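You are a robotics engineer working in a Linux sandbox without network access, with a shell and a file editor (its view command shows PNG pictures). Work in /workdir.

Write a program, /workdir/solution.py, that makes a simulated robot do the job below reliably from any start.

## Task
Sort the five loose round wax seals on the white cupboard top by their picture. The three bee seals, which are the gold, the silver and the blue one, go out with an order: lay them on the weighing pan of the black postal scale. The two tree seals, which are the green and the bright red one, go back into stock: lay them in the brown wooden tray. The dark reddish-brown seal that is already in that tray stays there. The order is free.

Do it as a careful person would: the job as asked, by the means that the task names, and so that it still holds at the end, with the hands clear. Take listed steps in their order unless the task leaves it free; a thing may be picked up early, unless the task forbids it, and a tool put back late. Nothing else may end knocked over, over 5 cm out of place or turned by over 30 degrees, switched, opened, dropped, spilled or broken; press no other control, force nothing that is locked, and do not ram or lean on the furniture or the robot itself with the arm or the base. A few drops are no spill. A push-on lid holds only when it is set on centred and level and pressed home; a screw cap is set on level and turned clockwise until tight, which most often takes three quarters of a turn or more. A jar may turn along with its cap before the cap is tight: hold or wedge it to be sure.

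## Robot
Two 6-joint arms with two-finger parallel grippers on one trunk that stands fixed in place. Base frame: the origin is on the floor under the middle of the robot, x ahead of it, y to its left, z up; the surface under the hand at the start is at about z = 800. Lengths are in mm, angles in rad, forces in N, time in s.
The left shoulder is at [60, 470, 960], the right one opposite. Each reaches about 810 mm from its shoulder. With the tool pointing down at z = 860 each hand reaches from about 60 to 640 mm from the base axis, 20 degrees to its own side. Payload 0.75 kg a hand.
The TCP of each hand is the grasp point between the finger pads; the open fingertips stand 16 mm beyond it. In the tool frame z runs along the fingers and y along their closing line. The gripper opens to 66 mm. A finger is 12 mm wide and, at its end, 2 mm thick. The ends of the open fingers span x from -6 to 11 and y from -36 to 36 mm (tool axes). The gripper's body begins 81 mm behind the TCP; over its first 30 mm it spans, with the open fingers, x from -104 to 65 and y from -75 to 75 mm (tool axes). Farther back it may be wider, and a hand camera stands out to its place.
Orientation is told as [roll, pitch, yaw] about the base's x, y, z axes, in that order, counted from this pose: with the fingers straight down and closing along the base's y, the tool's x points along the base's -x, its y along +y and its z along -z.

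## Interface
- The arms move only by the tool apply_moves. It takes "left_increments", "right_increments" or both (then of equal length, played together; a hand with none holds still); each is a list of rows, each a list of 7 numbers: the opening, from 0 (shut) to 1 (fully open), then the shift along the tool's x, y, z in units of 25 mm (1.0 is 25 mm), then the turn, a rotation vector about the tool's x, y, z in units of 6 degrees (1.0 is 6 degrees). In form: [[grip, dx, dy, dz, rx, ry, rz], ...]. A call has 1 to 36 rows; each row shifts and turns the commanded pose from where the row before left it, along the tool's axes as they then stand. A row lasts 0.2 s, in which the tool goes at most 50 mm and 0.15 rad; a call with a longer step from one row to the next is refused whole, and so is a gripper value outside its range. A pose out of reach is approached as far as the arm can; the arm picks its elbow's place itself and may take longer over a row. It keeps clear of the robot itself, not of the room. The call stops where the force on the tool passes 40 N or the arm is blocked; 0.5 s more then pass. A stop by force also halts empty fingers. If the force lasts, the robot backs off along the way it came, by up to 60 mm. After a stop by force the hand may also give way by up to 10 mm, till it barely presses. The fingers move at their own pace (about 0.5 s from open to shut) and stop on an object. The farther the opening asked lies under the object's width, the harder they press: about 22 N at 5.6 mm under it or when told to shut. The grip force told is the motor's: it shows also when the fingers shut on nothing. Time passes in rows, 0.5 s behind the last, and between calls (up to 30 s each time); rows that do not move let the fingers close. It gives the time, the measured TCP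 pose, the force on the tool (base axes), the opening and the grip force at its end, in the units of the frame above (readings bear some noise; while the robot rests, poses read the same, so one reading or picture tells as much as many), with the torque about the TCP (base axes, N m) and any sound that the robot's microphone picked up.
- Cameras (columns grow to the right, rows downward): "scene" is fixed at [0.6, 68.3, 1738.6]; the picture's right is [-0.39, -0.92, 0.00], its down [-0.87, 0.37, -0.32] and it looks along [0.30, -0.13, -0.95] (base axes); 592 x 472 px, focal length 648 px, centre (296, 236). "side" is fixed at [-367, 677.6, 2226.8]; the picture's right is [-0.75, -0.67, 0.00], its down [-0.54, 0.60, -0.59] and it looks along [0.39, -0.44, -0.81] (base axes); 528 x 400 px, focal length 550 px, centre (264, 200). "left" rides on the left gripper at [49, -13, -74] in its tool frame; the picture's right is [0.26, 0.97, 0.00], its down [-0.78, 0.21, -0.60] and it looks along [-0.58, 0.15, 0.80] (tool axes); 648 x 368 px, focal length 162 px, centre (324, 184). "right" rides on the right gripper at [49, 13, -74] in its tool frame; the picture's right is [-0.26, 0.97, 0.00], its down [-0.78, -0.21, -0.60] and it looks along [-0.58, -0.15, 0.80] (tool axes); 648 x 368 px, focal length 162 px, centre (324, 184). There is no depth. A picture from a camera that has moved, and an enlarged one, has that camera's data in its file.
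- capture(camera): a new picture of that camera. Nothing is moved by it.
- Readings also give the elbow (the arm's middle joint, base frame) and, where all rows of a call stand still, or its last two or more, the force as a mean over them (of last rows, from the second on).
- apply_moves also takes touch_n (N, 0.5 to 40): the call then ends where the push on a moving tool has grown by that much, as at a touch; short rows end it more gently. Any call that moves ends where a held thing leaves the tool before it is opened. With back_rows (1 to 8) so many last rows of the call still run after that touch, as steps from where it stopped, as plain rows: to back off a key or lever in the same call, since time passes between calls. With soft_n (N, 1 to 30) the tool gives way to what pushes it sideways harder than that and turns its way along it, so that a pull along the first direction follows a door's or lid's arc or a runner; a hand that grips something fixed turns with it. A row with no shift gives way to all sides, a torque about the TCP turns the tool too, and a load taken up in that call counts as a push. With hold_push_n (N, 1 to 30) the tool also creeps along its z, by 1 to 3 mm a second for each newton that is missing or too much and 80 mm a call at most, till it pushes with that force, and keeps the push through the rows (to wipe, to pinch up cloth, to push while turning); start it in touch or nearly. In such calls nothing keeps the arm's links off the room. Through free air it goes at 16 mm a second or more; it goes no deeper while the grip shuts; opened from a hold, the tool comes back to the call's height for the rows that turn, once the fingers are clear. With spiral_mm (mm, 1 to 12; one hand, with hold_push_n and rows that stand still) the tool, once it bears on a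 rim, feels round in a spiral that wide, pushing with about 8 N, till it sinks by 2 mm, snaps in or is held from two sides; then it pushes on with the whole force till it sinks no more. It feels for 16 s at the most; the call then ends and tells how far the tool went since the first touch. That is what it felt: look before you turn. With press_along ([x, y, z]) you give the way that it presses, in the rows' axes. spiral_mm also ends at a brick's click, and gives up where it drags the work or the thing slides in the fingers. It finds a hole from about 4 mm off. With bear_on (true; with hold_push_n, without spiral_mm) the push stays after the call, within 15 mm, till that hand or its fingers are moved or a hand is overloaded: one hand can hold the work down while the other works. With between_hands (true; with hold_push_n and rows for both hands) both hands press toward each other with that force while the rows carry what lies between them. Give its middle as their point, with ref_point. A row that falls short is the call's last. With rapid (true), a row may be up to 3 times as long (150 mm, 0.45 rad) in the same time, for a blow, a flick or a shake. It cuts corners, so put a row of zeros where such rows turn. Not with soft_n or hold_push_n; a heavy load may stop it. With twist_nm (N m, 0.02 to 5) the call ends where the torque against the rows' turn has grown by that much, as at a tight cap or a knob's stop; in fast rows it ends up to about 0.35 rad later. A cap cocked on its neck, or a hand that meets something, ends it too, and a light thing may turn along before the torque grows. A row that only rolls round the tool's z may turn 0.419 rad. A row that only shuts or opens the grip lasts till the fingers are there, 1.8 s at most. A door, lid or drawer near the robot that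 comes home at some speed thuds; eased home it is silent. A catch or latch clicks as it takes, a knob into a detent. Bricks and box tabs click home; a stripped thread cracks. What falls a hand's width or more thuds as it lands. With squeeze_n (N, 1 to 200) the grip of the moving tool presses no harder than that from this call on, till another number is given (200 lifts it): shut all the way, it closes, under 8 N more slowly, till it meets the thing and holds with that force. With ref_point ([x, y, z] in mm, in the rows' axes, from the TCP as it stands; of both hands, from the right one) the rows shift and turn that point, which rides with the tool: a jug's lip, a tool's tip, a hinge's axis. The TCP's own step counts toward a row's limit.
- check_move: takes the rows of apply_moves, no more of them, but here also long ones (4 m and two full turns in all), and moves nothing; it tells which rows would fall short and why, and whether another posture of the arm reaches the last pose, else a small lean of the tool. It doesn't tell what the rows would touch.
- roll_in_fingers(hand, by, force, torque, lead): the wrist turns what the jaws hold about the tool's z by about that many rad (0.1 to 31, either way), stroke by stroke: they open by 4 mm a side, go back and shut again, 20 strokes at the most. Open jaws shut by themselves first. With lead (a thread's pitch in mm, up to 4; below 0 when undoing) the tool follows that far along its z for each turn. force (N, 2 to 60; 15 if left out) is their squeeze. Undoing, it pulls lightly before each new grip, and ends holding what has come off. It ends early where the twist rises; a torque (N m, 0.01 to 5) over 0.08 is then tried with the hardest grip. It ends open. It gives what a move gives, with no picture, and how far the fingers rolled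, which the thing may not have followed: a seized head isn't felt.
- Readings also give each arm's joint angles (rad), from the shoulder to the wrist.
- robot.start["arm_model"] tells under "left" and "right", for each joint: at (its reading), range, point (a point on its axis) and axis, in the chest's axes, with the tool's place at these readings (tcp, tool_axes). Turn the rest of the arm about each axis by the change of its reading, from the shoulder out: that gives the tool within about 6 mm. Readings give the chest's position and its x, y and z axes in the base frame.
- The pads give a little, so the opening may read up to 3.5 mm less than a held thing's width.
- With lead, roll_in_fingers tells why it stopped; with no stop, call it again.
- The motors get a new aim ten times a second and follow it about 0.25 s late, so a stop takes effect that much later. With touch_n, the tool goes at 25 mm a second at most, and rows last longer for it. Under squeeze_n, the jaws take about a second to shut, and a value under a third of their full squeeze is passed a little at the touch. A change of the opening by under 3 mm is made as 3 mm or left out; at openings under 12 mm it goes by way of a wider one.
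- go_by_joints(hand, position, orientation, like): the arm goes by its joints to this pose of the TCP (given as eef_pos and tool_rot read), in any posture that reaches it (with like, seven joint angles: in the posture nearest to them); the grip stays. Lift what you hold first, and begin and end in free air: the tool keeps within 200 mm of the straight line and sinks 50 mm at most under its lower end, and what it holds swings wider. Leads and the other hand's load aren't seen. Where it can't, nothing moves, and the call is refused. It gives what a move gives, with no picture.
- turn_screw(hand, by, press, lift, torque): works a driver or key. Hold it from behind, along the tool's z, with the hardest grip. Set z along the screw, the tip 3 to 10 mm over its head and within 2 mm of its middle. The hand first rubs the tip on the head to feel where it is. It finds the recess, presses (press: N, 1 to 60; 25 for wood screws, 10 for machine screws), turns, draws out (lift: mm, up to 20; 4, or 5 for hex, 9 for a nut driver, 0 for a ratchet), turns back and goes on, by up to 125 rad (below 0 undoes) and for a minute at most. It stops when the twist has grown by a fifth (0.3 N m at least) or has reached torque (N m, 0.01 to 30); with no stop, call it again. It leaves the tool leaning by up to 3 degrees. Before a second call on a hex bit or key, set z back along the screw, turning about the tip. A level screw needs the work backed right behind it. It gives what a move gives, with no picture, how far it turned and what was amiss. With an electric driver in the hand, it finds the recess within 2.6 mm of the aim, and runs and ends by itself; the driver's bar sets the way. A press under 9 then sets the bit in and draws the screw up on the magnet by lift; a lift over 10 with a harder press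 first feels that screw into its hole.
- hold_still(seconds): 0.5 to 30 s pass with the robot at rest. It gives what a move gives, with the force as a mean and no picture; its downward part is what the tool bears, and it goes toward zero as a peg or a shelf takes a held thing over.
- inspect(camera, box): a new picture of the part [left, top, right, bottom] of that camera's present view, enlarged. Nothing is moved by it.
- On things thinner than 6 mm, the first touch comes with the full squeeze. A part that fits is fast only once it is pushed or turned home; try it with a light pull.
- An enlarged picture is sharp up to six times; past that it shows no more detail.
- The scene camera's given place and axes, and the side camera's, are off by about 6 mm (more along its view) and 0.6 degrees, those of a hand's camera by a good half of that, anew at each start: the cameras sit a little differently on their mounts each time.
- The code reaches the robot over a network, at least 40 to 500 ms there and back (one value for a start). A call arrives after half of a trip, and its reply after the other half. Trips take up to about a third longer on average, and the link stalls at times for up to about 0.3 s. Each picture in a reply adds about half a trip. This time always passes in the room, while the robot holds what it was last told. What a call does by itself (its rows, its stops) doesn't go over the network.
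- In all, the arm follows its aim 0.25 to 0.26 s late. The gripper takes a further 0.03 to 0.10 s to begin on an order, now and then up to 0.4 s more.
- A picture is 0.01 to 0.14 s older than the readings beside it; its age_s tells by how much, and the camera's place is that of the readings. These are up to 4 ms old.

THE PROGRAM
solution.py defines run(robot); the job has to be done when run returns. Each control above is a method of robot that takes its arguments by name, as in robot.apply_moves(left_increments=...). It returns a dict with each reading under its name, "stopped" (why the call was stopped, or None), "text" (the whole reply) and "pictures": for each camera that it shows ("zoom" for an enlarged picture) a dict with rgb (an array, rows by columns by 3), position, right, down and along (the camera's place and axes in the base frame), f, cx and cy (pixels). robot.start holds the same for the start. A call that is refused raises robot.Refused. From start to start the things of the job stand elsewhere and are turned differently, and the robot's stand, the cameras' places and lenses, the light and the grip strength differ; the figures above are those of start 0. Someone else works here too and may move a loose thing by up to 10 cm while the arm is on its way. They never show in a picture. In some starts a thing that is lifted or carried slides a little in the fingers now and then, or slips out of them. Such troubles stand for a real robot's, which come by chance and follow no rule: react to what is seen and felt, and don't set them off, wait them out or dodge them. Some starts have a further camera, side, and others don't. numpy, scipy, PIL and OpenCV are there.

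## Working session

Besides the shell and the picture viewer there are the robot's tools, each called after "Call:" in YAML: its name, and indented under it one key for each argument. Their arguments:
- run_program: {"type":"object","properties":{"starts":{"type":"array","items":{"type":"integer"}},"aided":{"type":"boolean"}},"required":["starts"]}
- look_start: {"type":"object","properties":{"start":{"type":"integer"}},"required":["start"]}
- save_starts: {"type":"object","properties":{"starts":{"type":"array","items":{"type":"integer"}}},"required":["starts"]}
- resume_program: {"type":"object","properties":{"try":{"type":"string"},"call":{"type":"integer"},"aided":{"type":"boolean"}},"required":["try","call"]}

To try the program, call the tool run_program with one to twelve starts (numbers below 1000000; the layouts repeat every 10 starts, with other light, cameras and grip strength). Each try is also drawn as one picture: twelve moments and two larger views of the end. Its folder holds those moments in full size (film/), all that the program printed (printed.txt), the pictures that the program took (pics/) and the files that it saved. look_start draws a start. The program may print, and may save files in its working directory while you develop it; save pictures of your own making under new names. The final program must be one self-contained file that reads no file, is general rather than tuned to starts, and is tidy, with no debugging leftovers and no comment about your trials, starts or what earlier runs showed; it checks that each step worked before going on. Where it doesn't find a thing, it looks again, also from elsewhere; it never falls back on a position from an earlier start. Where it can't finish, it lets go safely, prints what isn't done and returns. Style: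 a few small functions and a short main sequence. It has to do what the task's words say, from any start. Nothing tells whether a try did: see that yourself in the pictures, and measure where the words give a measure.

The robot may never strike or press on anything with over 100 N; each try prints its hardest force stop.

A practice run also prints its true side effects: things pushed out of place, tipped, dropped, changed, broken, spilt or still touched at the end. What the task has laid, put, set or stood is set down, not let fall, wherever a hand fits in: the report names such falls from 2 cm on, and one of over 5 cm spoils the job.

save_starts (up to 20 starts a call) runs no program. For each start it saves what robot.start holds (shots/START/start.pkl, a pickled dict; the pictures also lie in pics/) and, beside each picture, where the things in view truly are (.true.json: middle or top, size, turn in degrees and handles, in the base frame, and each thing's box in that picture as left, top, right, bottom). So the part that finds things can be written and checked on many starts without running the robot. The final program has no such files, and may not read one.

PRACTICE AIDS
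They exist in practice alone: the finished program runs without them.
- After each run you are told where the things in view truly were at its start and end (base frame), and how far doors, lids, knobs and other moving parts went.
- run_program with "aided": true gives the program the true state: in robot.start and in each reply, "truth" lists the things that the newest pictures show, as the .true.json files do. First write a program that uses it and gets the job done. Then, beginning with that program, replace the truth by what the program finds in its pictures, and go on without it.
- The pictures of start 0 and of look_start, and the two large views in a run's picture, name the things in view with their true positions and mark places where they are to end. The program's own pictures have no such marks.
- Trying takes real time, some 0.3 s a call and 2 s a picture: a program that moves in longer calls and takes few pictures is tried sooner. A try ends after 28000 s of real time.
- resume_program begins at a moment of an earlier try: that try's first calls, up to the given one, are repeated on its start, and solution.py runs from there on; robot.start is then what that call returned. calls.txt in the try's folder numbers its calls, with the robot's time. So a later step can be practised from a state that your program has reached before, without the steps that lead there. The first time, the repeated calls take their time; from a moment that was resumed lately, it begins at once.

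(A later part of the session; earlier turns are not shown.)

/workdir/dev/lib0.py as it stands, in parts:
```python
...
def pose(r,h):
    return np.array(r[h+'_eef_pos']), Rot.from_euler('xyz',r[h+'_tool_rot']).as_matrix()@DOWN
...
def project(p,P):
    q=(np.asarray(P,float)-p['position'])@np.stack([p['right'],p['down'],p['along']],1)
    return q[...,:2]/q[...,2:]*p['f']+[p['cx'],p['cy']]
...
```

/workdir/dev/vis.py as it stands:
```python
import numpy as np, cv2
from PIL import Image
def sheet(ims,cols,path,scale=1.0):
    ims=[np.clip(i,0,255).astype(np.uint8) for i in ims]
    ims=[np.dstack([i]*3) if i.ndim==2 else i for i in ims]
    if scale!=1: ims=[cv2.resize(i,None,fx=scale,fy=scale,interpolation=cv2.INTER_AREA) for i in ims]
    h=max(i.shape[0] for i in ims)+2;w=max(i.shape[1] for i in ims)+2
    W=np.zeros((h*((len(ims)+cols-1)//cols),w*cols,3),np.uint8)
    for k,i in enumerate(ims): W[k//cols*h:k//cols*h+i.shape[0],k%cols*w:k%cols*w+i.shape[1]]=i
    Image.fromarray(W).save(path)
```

View /workdir/dev/a.png

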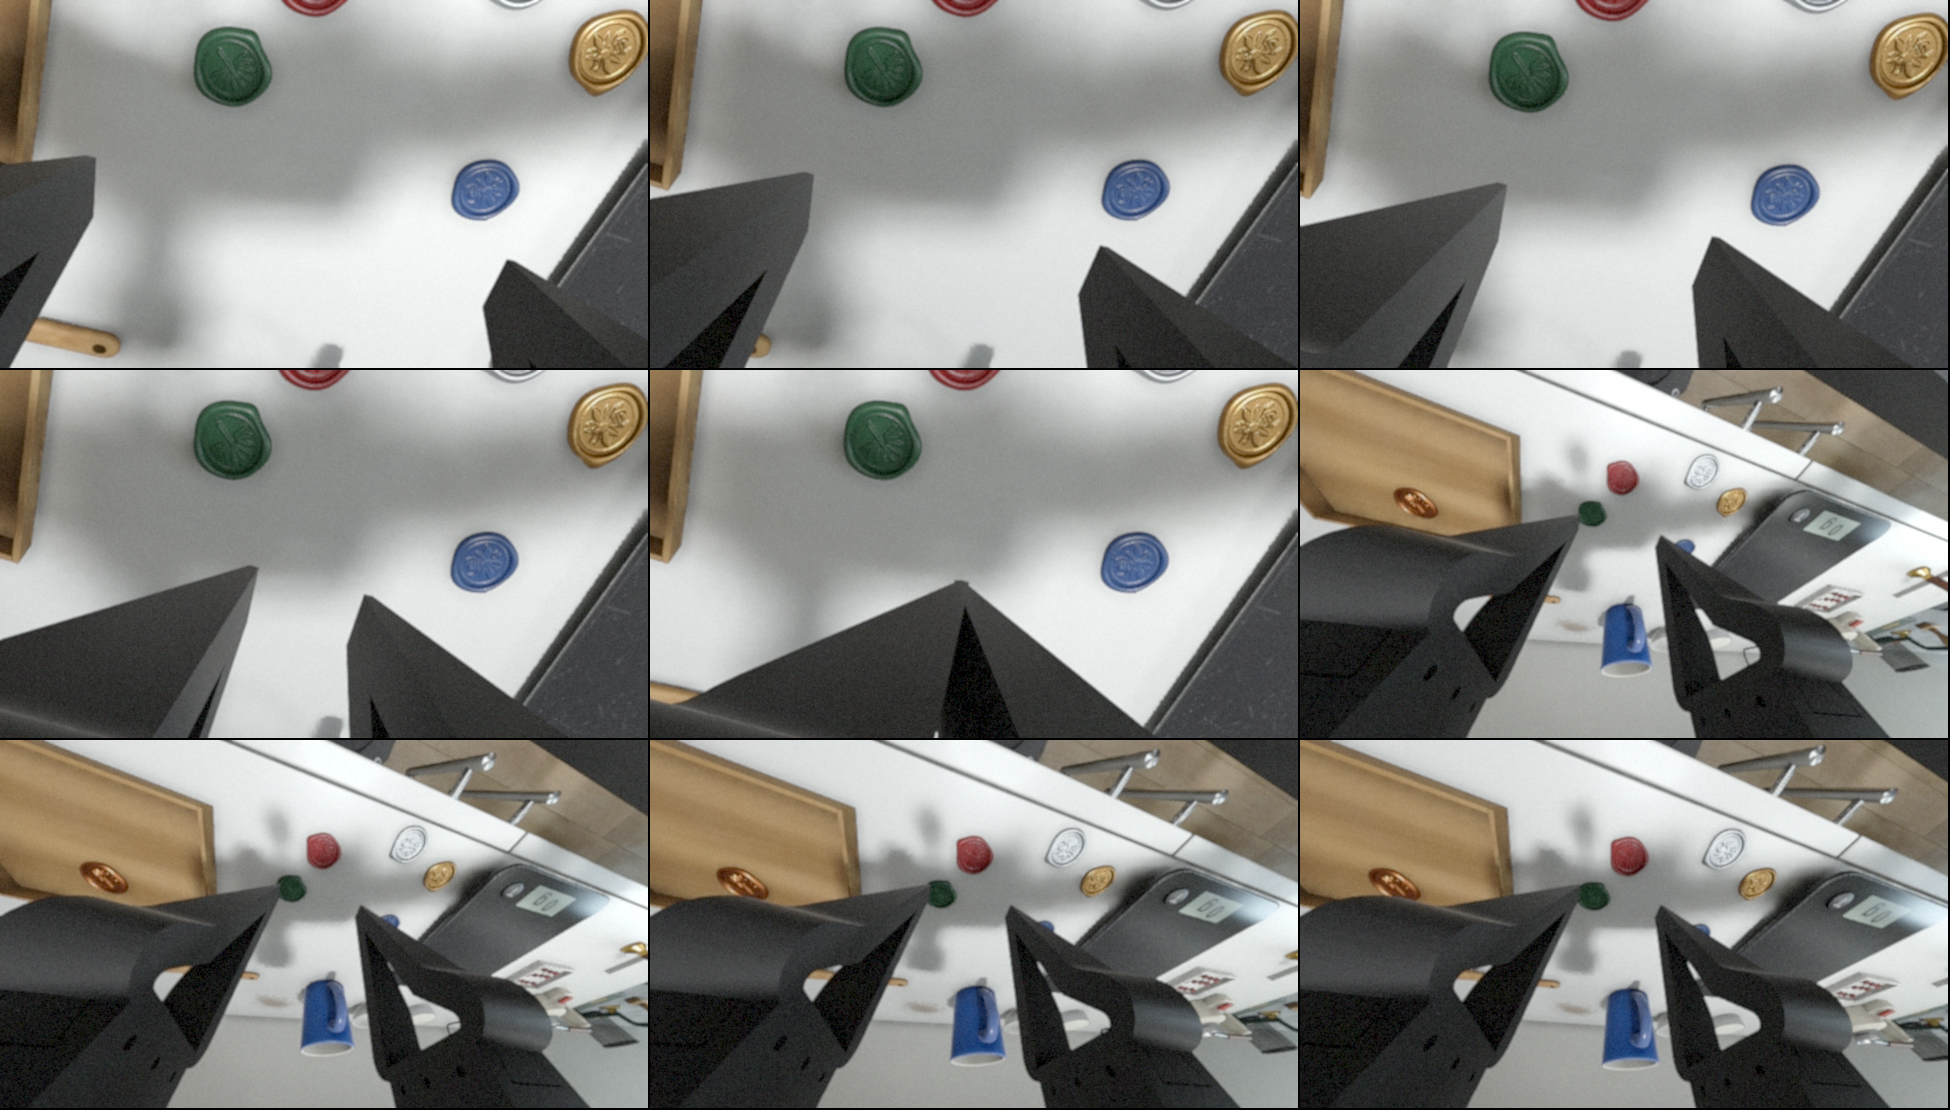

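```bash
cd /workdir; cat > dev/t5.py <<'E'
import pickle,sys,numpy as np,cv2,json
sys.path.insert(0,'dev')
from vis import *; from per import *
from lib0 import pose
from scipy.optimize import minimize
np.set_printoptions(precision=2,suppress=True,linewidth=170)
L=pickle.load(open(f'runs/004_start6/log.pkl','rb'))
def outline(w,q):
    kf,kn,m,th,wd=q
    return [np.array([[6+kn*20,s*(w/2+th+m*20),-4],[6,s*(w/2+th),16],[6,s*w/2,16],[6-wd,s*w/2,16],[6-wd-kf*20,s*w/2,-4]]) for s in(-1,1)]
def score(pic,read,h,off,q,g,draw=None):
    p,R=pose(read,h);tot=0
    for s,o in zip((-1,1),outline(read[h+'_grip_width'],q)):
        u=project(pic,p+(o-off)@R.T)
        if draw is not None: cv2.polylines(draw,[((u-.5)*16).astype(np.int32)],False,(255,0,0),1,cv2.LINE_AA,4)
        for a,b in zip(u[:-1],u[1:]):
            t=np.linspace(0.05,.95,15)[:,None];P=a+(b-a)*t;n=np.array([b[1]-a[1],a[0]-b[0]]);n*=-s/np.linalg.norm(n)
            f=lambda P:map_coordinates(g,(P-.5).T[::-1],order=1,mode='nearest')
            tot+=(f(P+n*1.5)-f(P-n*1.5)).mean()*(1 if np.linalg.norm(a-b)>15 else .3)
    return tot
G=[cv2.GaussianBlur(np.clip(e['pic']['rgb'].mean(2),30,90).astype(np.float32),(0,0),1.5) for e in L[:4]]
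best=max(((sum(score(e['pic'],e['read'],'left',np.array([a,b,c]),(.3,.3,.5,1.5,12),g) for e,g in zip(L[:1],G)),a,b,c) for a in range(-8,9) for b in range(-8,9) for c in range(-8,9,2)))
print(best)
x=np.r_[best[1:],.3,.3,.5,1.5,12]
for sig in (5,2.5,1.2):
    G=[cv2.GaussianBlur(np.clip(e['pic']['rgb'].mean(2),30,90).astype(np.float32),(0,0),sig) for e in L[:4]]
    r=minimize(lambda x:-sum(score(e['pic'],e['read'],'left',x[:3],x[3:],g) for e,g in zip(L,G)),x,method='Nelder-Mead',options=dict(initial_simplex=np.r_[[x],x+np.diag([1,1,1,.1,.1,.1,.5,1])],maxfev=1500));x=r.x;print(x,r.fun)
ims=[]
for e,g in zip(L,G):
    d=(255*(e['pic']['rgb']/255.)**0.6).astype(np.uint8).copy();score(e['pic'],e['read'],'left',x[:3],x[3:],g,d);ims.append(d)
sheet(ims,2,'dev/a.png',1)
E
python3 dev/t5.py
```

```text
(np.float32(75.639595), 0, 2, 4)
[0.28 2.79 2.81 0.09 0.24 0.33 2.59 9.74] -347.564453125
[0.41 2.68 2.47 0.05 0.14 0.54 2.6  9.77] -574.8388671875
[0.59 2.64 2.41 0.06 0.13 0.57 2.68 9.35] -802.1776123046875
```

View /workdir/dev/a.png

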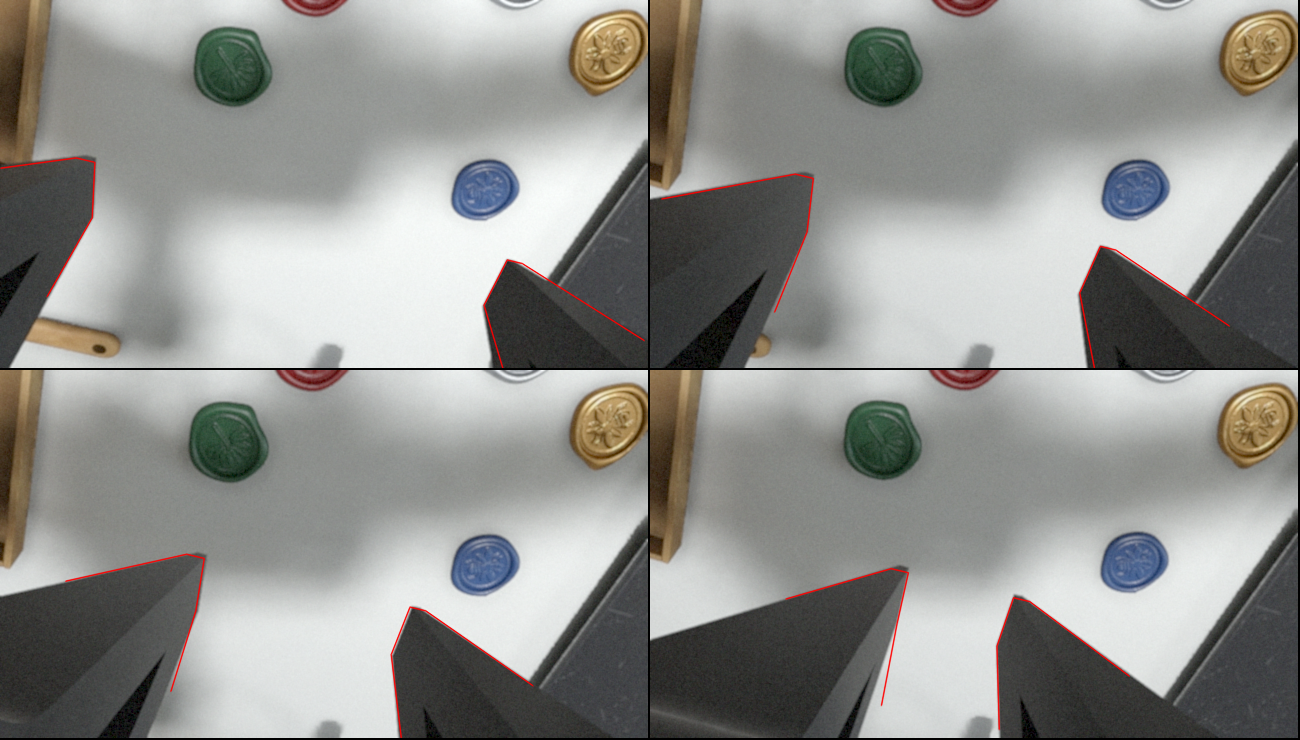

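```bash
cd /workdir; cat > dev/t6.py <<'E'
import pickle,sys,numpy as np,cv2,json
sys.path.insert(0,'dev')
from vis import *; from per import *
from lib0 import pose
from scipy.optimize import minimize
np.set_printoptions(precision=2,suppress=True,linewidth=170)
L=pickle.load(open(f'runs/004_start6/log.pkl','rb'))
def outline(w,q):
    kf,kn,m,th,wd,mi,y0=q;w=w+2*y0
    return [np.array([[5+kn*20,s*(w/2+th+m*20),-4],[5,s*(w/2+th),16],[5,s*w/2,16],[5-wd,s*w/2,16],[5-wd-kf*20,s*(w/2+mi*20),-4]]) for s in(-1,1)]
def score(pic,read,h,off,q,g,draw=None,d=1.5):
    p,R=pose(read,h);tot=0
    for s,o in zip((-1,1),outline(read[h+'_grip_width'],q)):
        u=project(pic,p+(o-off)@R.T)
        if draw is not None: cv2.polylines(draw,[((u-.5)*16).astype(np.int32)],False,(255,0,0),1,cv2.LINE_AA,4)
        for k,(a,b) in enumerate(zip(u[:-1],u[1:])):
            t=np.linspace(0.05,.95,15)[:,None];P=a+(b-a)*t;n=np.array([b[1]-a[1],a[0]-b[0]]);n*=-s/np.linalg.norm(n)
            f=lambda P:map_coordinates(g,(P-.5).T[::-1],order=1,mode='nearest')
            tot+=(f(P+n*d)-f(P-n*d)).mean()*(1 if k!=1 else .3)
    return tot
x=np.r_[-.4,2.6,2.4,.06,.13,.57,2.,9.4,.05,0]
for sig in (4,2.5,1.2,1.2):
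    G=[cv2.GaussianBlur(np.clip(e['pic']['rgb'].mean(2),30,90).astype(np.float32),(0,0),sig) for e in L[:4]]
    r=minimize(lambda x:-sum(score(e['pic'],e['read'],'left',x[:3],x[3:],g) for e,g in zip(L,G)),x,method='Nelder-Mead',options=dict(initial_simplex=np.r_[[x],x+np.diag([1,1,1,.1,.1,.1,.5,1,.1,.5])],maxfev=1500));x=r.x;print(x,r.fun)
q=x[3:];offs={'left':[],'right':[]}
for s in range(20):
    d=pickle.load(open(f'shots/{s}/start.pkl','rb'))
    for h in offs:
        pic=d['pictures'][h];im=np.clip(pic['rgb'].mean(2),30,90).astype(np.float32);o=np.zeros(3)
        for sig in (5,2.5,1):
            g=cv2.GaussianBlur(im,(0,0),sig)
            r=minimize(lambda o:-score(pic,d,h,o,q,g,d=sig)+o@o*sig*.03,o,method='Nelder-Mead',options=dict(initial_simplex=np.r_[[o],o+np.eye(3)*sig*.6]));o=r.x
        offs[h].append(np.r_[o,-r.fun])
for h in offs: a=np.array(offs[h]);print(h,np.median(a,0),a.std(0));print(a.T)
E
python3 dev/t6.py
```

```text
[-0.24  2.59  1.72  0.46  0.16  0.53  2.16  9.43  0.12  0.23] -365.4146728515625
[-0.29  2.59  1.85  0.43  0.14  0.56  2.17  9.56  0.12  0.19] -519.6848754882812
[-0.12  2.59  1.96  0.42  0.14  0.57  2.6   9.38  0.12  0.15] -759.7207641601562
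[-0.12  2.59  1.96  0.42  0.14  0.57  2.6   9.39  0.12  0.15] -759.741943359375
left [ -3.21  -0.94   1.77 220.59] [ 3.74  2.32  4.02 27.47]
[[ -1.    -0.6   -7.91 -10.99  -1.06  -4.57  -1.09  -3.65 -10.24   0.44  -3.28  -5.46  -8.64  -3.14  -5.13   0.1    2.12  -2.1    2.58  -3.43]
 [ -1.37  -3.41   2.88  -4.21   2.44  -2.04   2.74  -2.92   0.7   -3.41  -1.06  -0.87   0.62  -1.01  -0.49   0.25  -1.26   3.84   3.15  -1.63]
 [ -3.73  -1.3    9.12   6.59  -4.15   1.89   5.45   1.91   8.    -4.24   1.3    6.42   3.46  -2.3    0.4    1.65   1.96  -0.6   -4.21   2.18]
 [177.21 223.82 219.22 221.97 180.21 230.94 174.02 230.57 168.31 231.21 224.16 171.2  161.72 240.88 179.72 212.7  232.68 175.11 237.86 226.37]]
right [ -3.15   0.23   2.99 178.45] [ 2.93  1.84  3.77 25.79]
[[ -0.43 -12.06  -1.09  -3.85  -3.67  -4.74  -3.32  -2.73  -5.35  -1.17  -4.44  -2.99  -0.55  -0.67  -0.77  -5.47  -0.33  -8.88  -5.06  -2.36]
 [  1.87  -3.32   2.42   1.57  -1.75  -1.07  -0.8    1.51  -2.38   1.86   2.35   0.36  -1.4    0.1    1.89   0.81  -3.31   1.26  -2.     0.04]
 [  3.28  10.6    3.01   8.25   1.68   6.09   4.21  -2.47   9.58   2.97   2.39   4.58   2.73   2.9    2.5    1.53  -3.15   9.66   8.54  -0.41]
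 [190.9  141.26 155.09 141.75 174.67 200.6  147.22 214.14 188.21 198.44 217.48 177.41 162.12 139.82 225.55 169.42 176.21 210.76 179.5  182.43]]
```

```bash
cd /workdir; cat > dev/t7.py <<'E'
import pickle,sys,numpy as np,cv2,json
sys.path.insert(0,'dev')
from vis import *; from per import *
from lib0 import pose
np.set_printoptions(precision=2,suppress=True,linewidth=170)
L=pickle.load(open(f'runs/004_start6/log.pkl','rb'))
ims=[]
for e,(a,b) in zip(L,[((95,158),(508,260)),((163,175),(452,247)),((206,185),(415,237)),((258,198),(367,226))]):
    im=(255*(e['pic']['rgb']/255.)**0.5).astype(np.uint8)
    for c in (a,b):
        ims.append(cv2.resize(im[c[1]-15:c[1]+85,c[0]-50:c[0]+40],None,fx=4,fy=4,interpolation=cv2.INTER_CUBIC))
sheet(ims[0::2]+ims[1::2],4,'dev/a.png',1)
# corners picked on the contour
for k,e in enumerate(L[:4]):
    g=cv2.resize(cv2.GaussianBlur(e['pic']['rgb'].mean(2).astype(np.float32),(0,0),.7),None,fx=4,fy=4,interpolation=cv2.INTER_CUBIC)
    m=(g<66).astype(np.uint8);m[:140*4]=0
    cs,_=cv2.findContours(m,cv2.RETR_EXTERNAL,cv2.CHAIN_APPROX_NONE)
    for c in cs:
        if cv2.contourArea(c)>16*3000: print(k,((cv2.approxPolyDP(c,5,True)[:,0]+.5)/4).round(1).tolist())
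E
python3 dev/t7.py
```

```text
0 [[647.9, 143.6], [643.9, 145.4], [629.9, 163.1], [547.6, 280.4], [544.6, 280.4], [515.1, 262.6], [506.6, 261.9], [483.9, 306.6], [491.6, 352.6], [491.6, 367.9], [647.9, 367.9]]
0 [[0.1, 140.1], [0.1, 367.9], [9.4, 367.9], [33.4, 324.4], [39.1, 319.6], [71.6, 329.1], [89.4, 331.4], [104.1, 335.6], [116.4, 342.1], [119.4, 346.4], [121.4, 339.6], [119.6, 335.9], [114.4, 332.4], [38.4, 317.4], [41.6, 307.9], [92.1, 217.4], [95.4, 157.9], [82.6, 155.6], [33.6, 161.6], [30.9, 158.1], [34.4, 140.1]]
1 [[163.1, 174.4], [149.9, 172.1], [0.1, 199.4], [0.1, 367.9], [94.4, 367.9], [98.4, 358.1], [106.9, 352.6], [106.6, 344.9], [109.1, 340.4], [116.1, 342.1], [119.4, 347.1], [121.1, 346.1], [124.1, 335.9], [118.9, 331.4], [114.9, 332.1], [114.4, 327.4], [157.9, 231.1]]
1 [[647.9, 142.6], [643.9, 144.6], [536.4, 296.6], [532.4, 296.1], [458.4, 248.6], [449.9, 247.9], [429.4, 294.4], [437.6, 367.9], [647.9, 367.9], [647.9, 166.4], [646.4, 165.9], [647.9, 163.4]]
2 [[206.4, 185.4], [196.1, 182.6], [0.1, 226.6], [0.1, 367.9], [146.9, 367.9], [161.6, 335.9], [174.6, 296.9], [197.1, 240.6]]
2 [[647.9, 148.6], [637.6, 157.6], [529.1, 311.4], [420.6, 239.6], [412.9, 237.9], [393.1, 285.9], [399.6, 367.9], [647.9, 367.9], [647.9, 172.6], [643.6, 175.9], [647.9, 169.1]]
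3 [[258.1, 198.1], [247.1, 195.6], [0.1, 270.6], [0.1, 367.9], [207.4, 367.9], [245.4, 251.6]]
3 [[647.9, 142.6], [643.9, 144.4], [513.6, 328.4], [494.9, 316.6], [373.1, 227.9], [364.9, 225.9], [347.6, 276.1], [350.6, 367.9], [647.9, 367.9]]
```

View /workdir/dev/a.png

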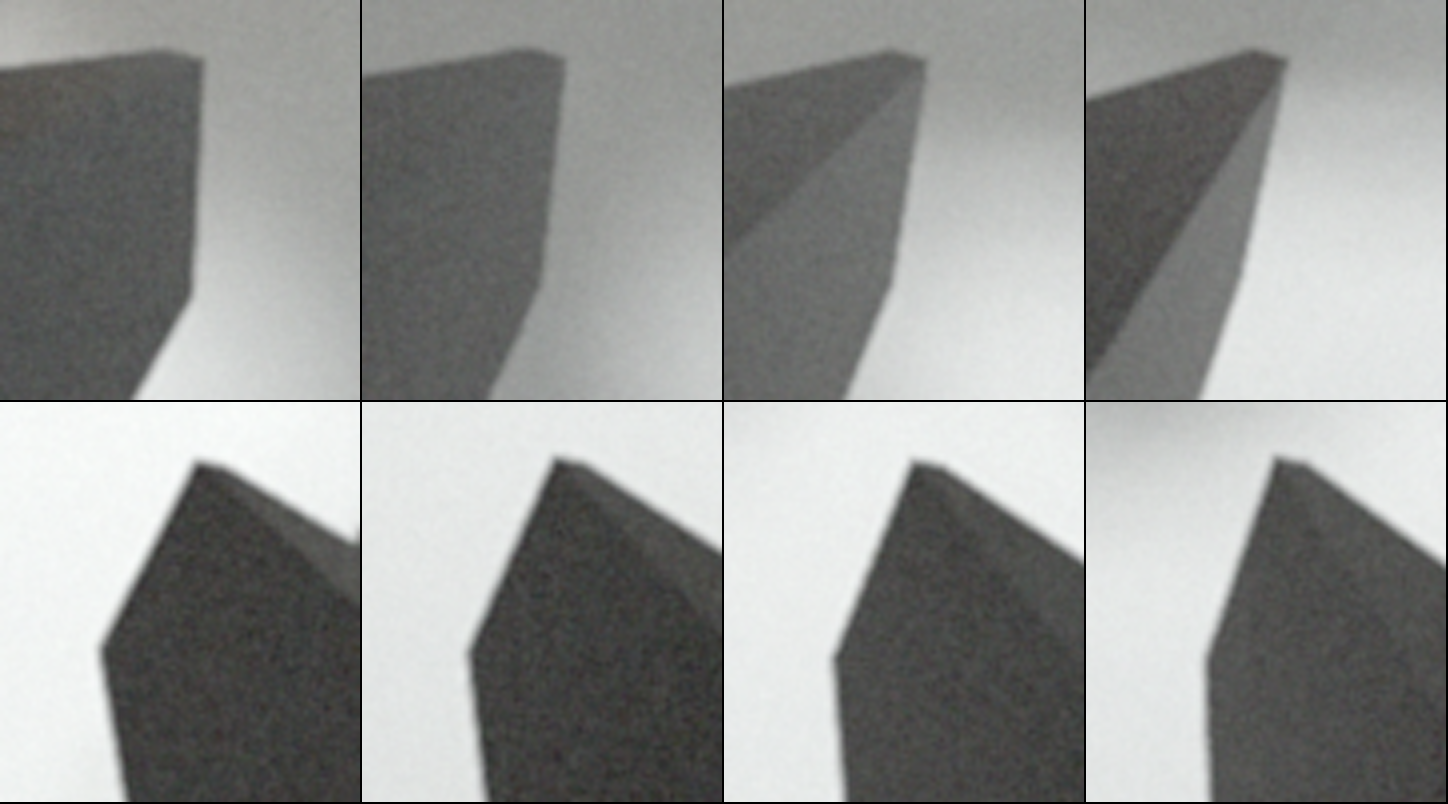

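```bash
cd /workdir; cat > dev/t8.py <<'E'
import pickle,sys,numpy as np,cv2,json
sys.path.insert(0,'dev')
from vis import *; from per import *
from lib0 import pose
np.set_printoptions(precision=2,suppress=True,linewidth=170)
L=pickle.load(open(f'runs/004_start6/log.pkl','rb'))
C={'Lnear':(-1,[(95.4,157.9),(163.1,174.4),(206.4,185.4),(258.1,198.1)]),'Lfar':(-1,[(92.1,217.4),(157.9,231.1),(197.1,240.6),(245.4,251.6)]),
'Rnear':(1,[(507.2,260.6),(451,246.9),(413.5,237),(365.6,225.2)]),'Rfar':(1,[(483.9,306.6),(429.4,294.4),(393.1,285.9),(347.6,276.1)])}
for n,(s,U) in C.items():
    def f(x):
        o=[]
        for e,u in zip(L,U):
            p,R=pose(e['read'],'left');w=e['read']['left_grip_width']
            o+=list(project(e['pic'],p+R@(x+[0,s*w/2,0]))-u)
        return o
    r=least_squares(f,[0,0,16.]);print(n,r.x,np.abs(r.fun).max())
# all start pictures: near corners by extreme point
for h in('left','right'):
  res=[]
  for s in range(20):
    d=pickle.load(open(f'shots/{s}/start.pkl','rb'));pic=d['pictures'][h];p,R=pose(d,h)
    u=project(pic,p+np.array([[5,-33,16],[5,33,16]])@R.T)
    im=(255*(pic['rgb']/255.)**0.5).astype(np.uint8)
    for c in u.round().astype(int):
        t=cv2.resize(im[c[1]-20:c[1]+20,c[0]-20:c[0]+20],None,fx=3,fy=3,interpolation=cv2.INTER_CUBIC);cv2.circle(t,(60,60),2,(255,0,0),-1);res.append(t)
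  sheet(res,14,f'dev/{h}.png')
a=np.vstack([np.array(Image.open(f'dev/{h}.png')) for h in('left','right')]);Image.fromarray(a).save('dev/a.png')
E
python3 dev/t8.py
```

```text
Lnear [ 5.87 -2.71 14.03] 1.5902879619605983
Lfar [-4.31 -2.76 14.49] 1.4054296900015117
Rnear [ 4.94 -2.01 14.82] 2.3548940530471896
Rfar [-4.41 -2.32 14.09] 1.2199652900374645
```

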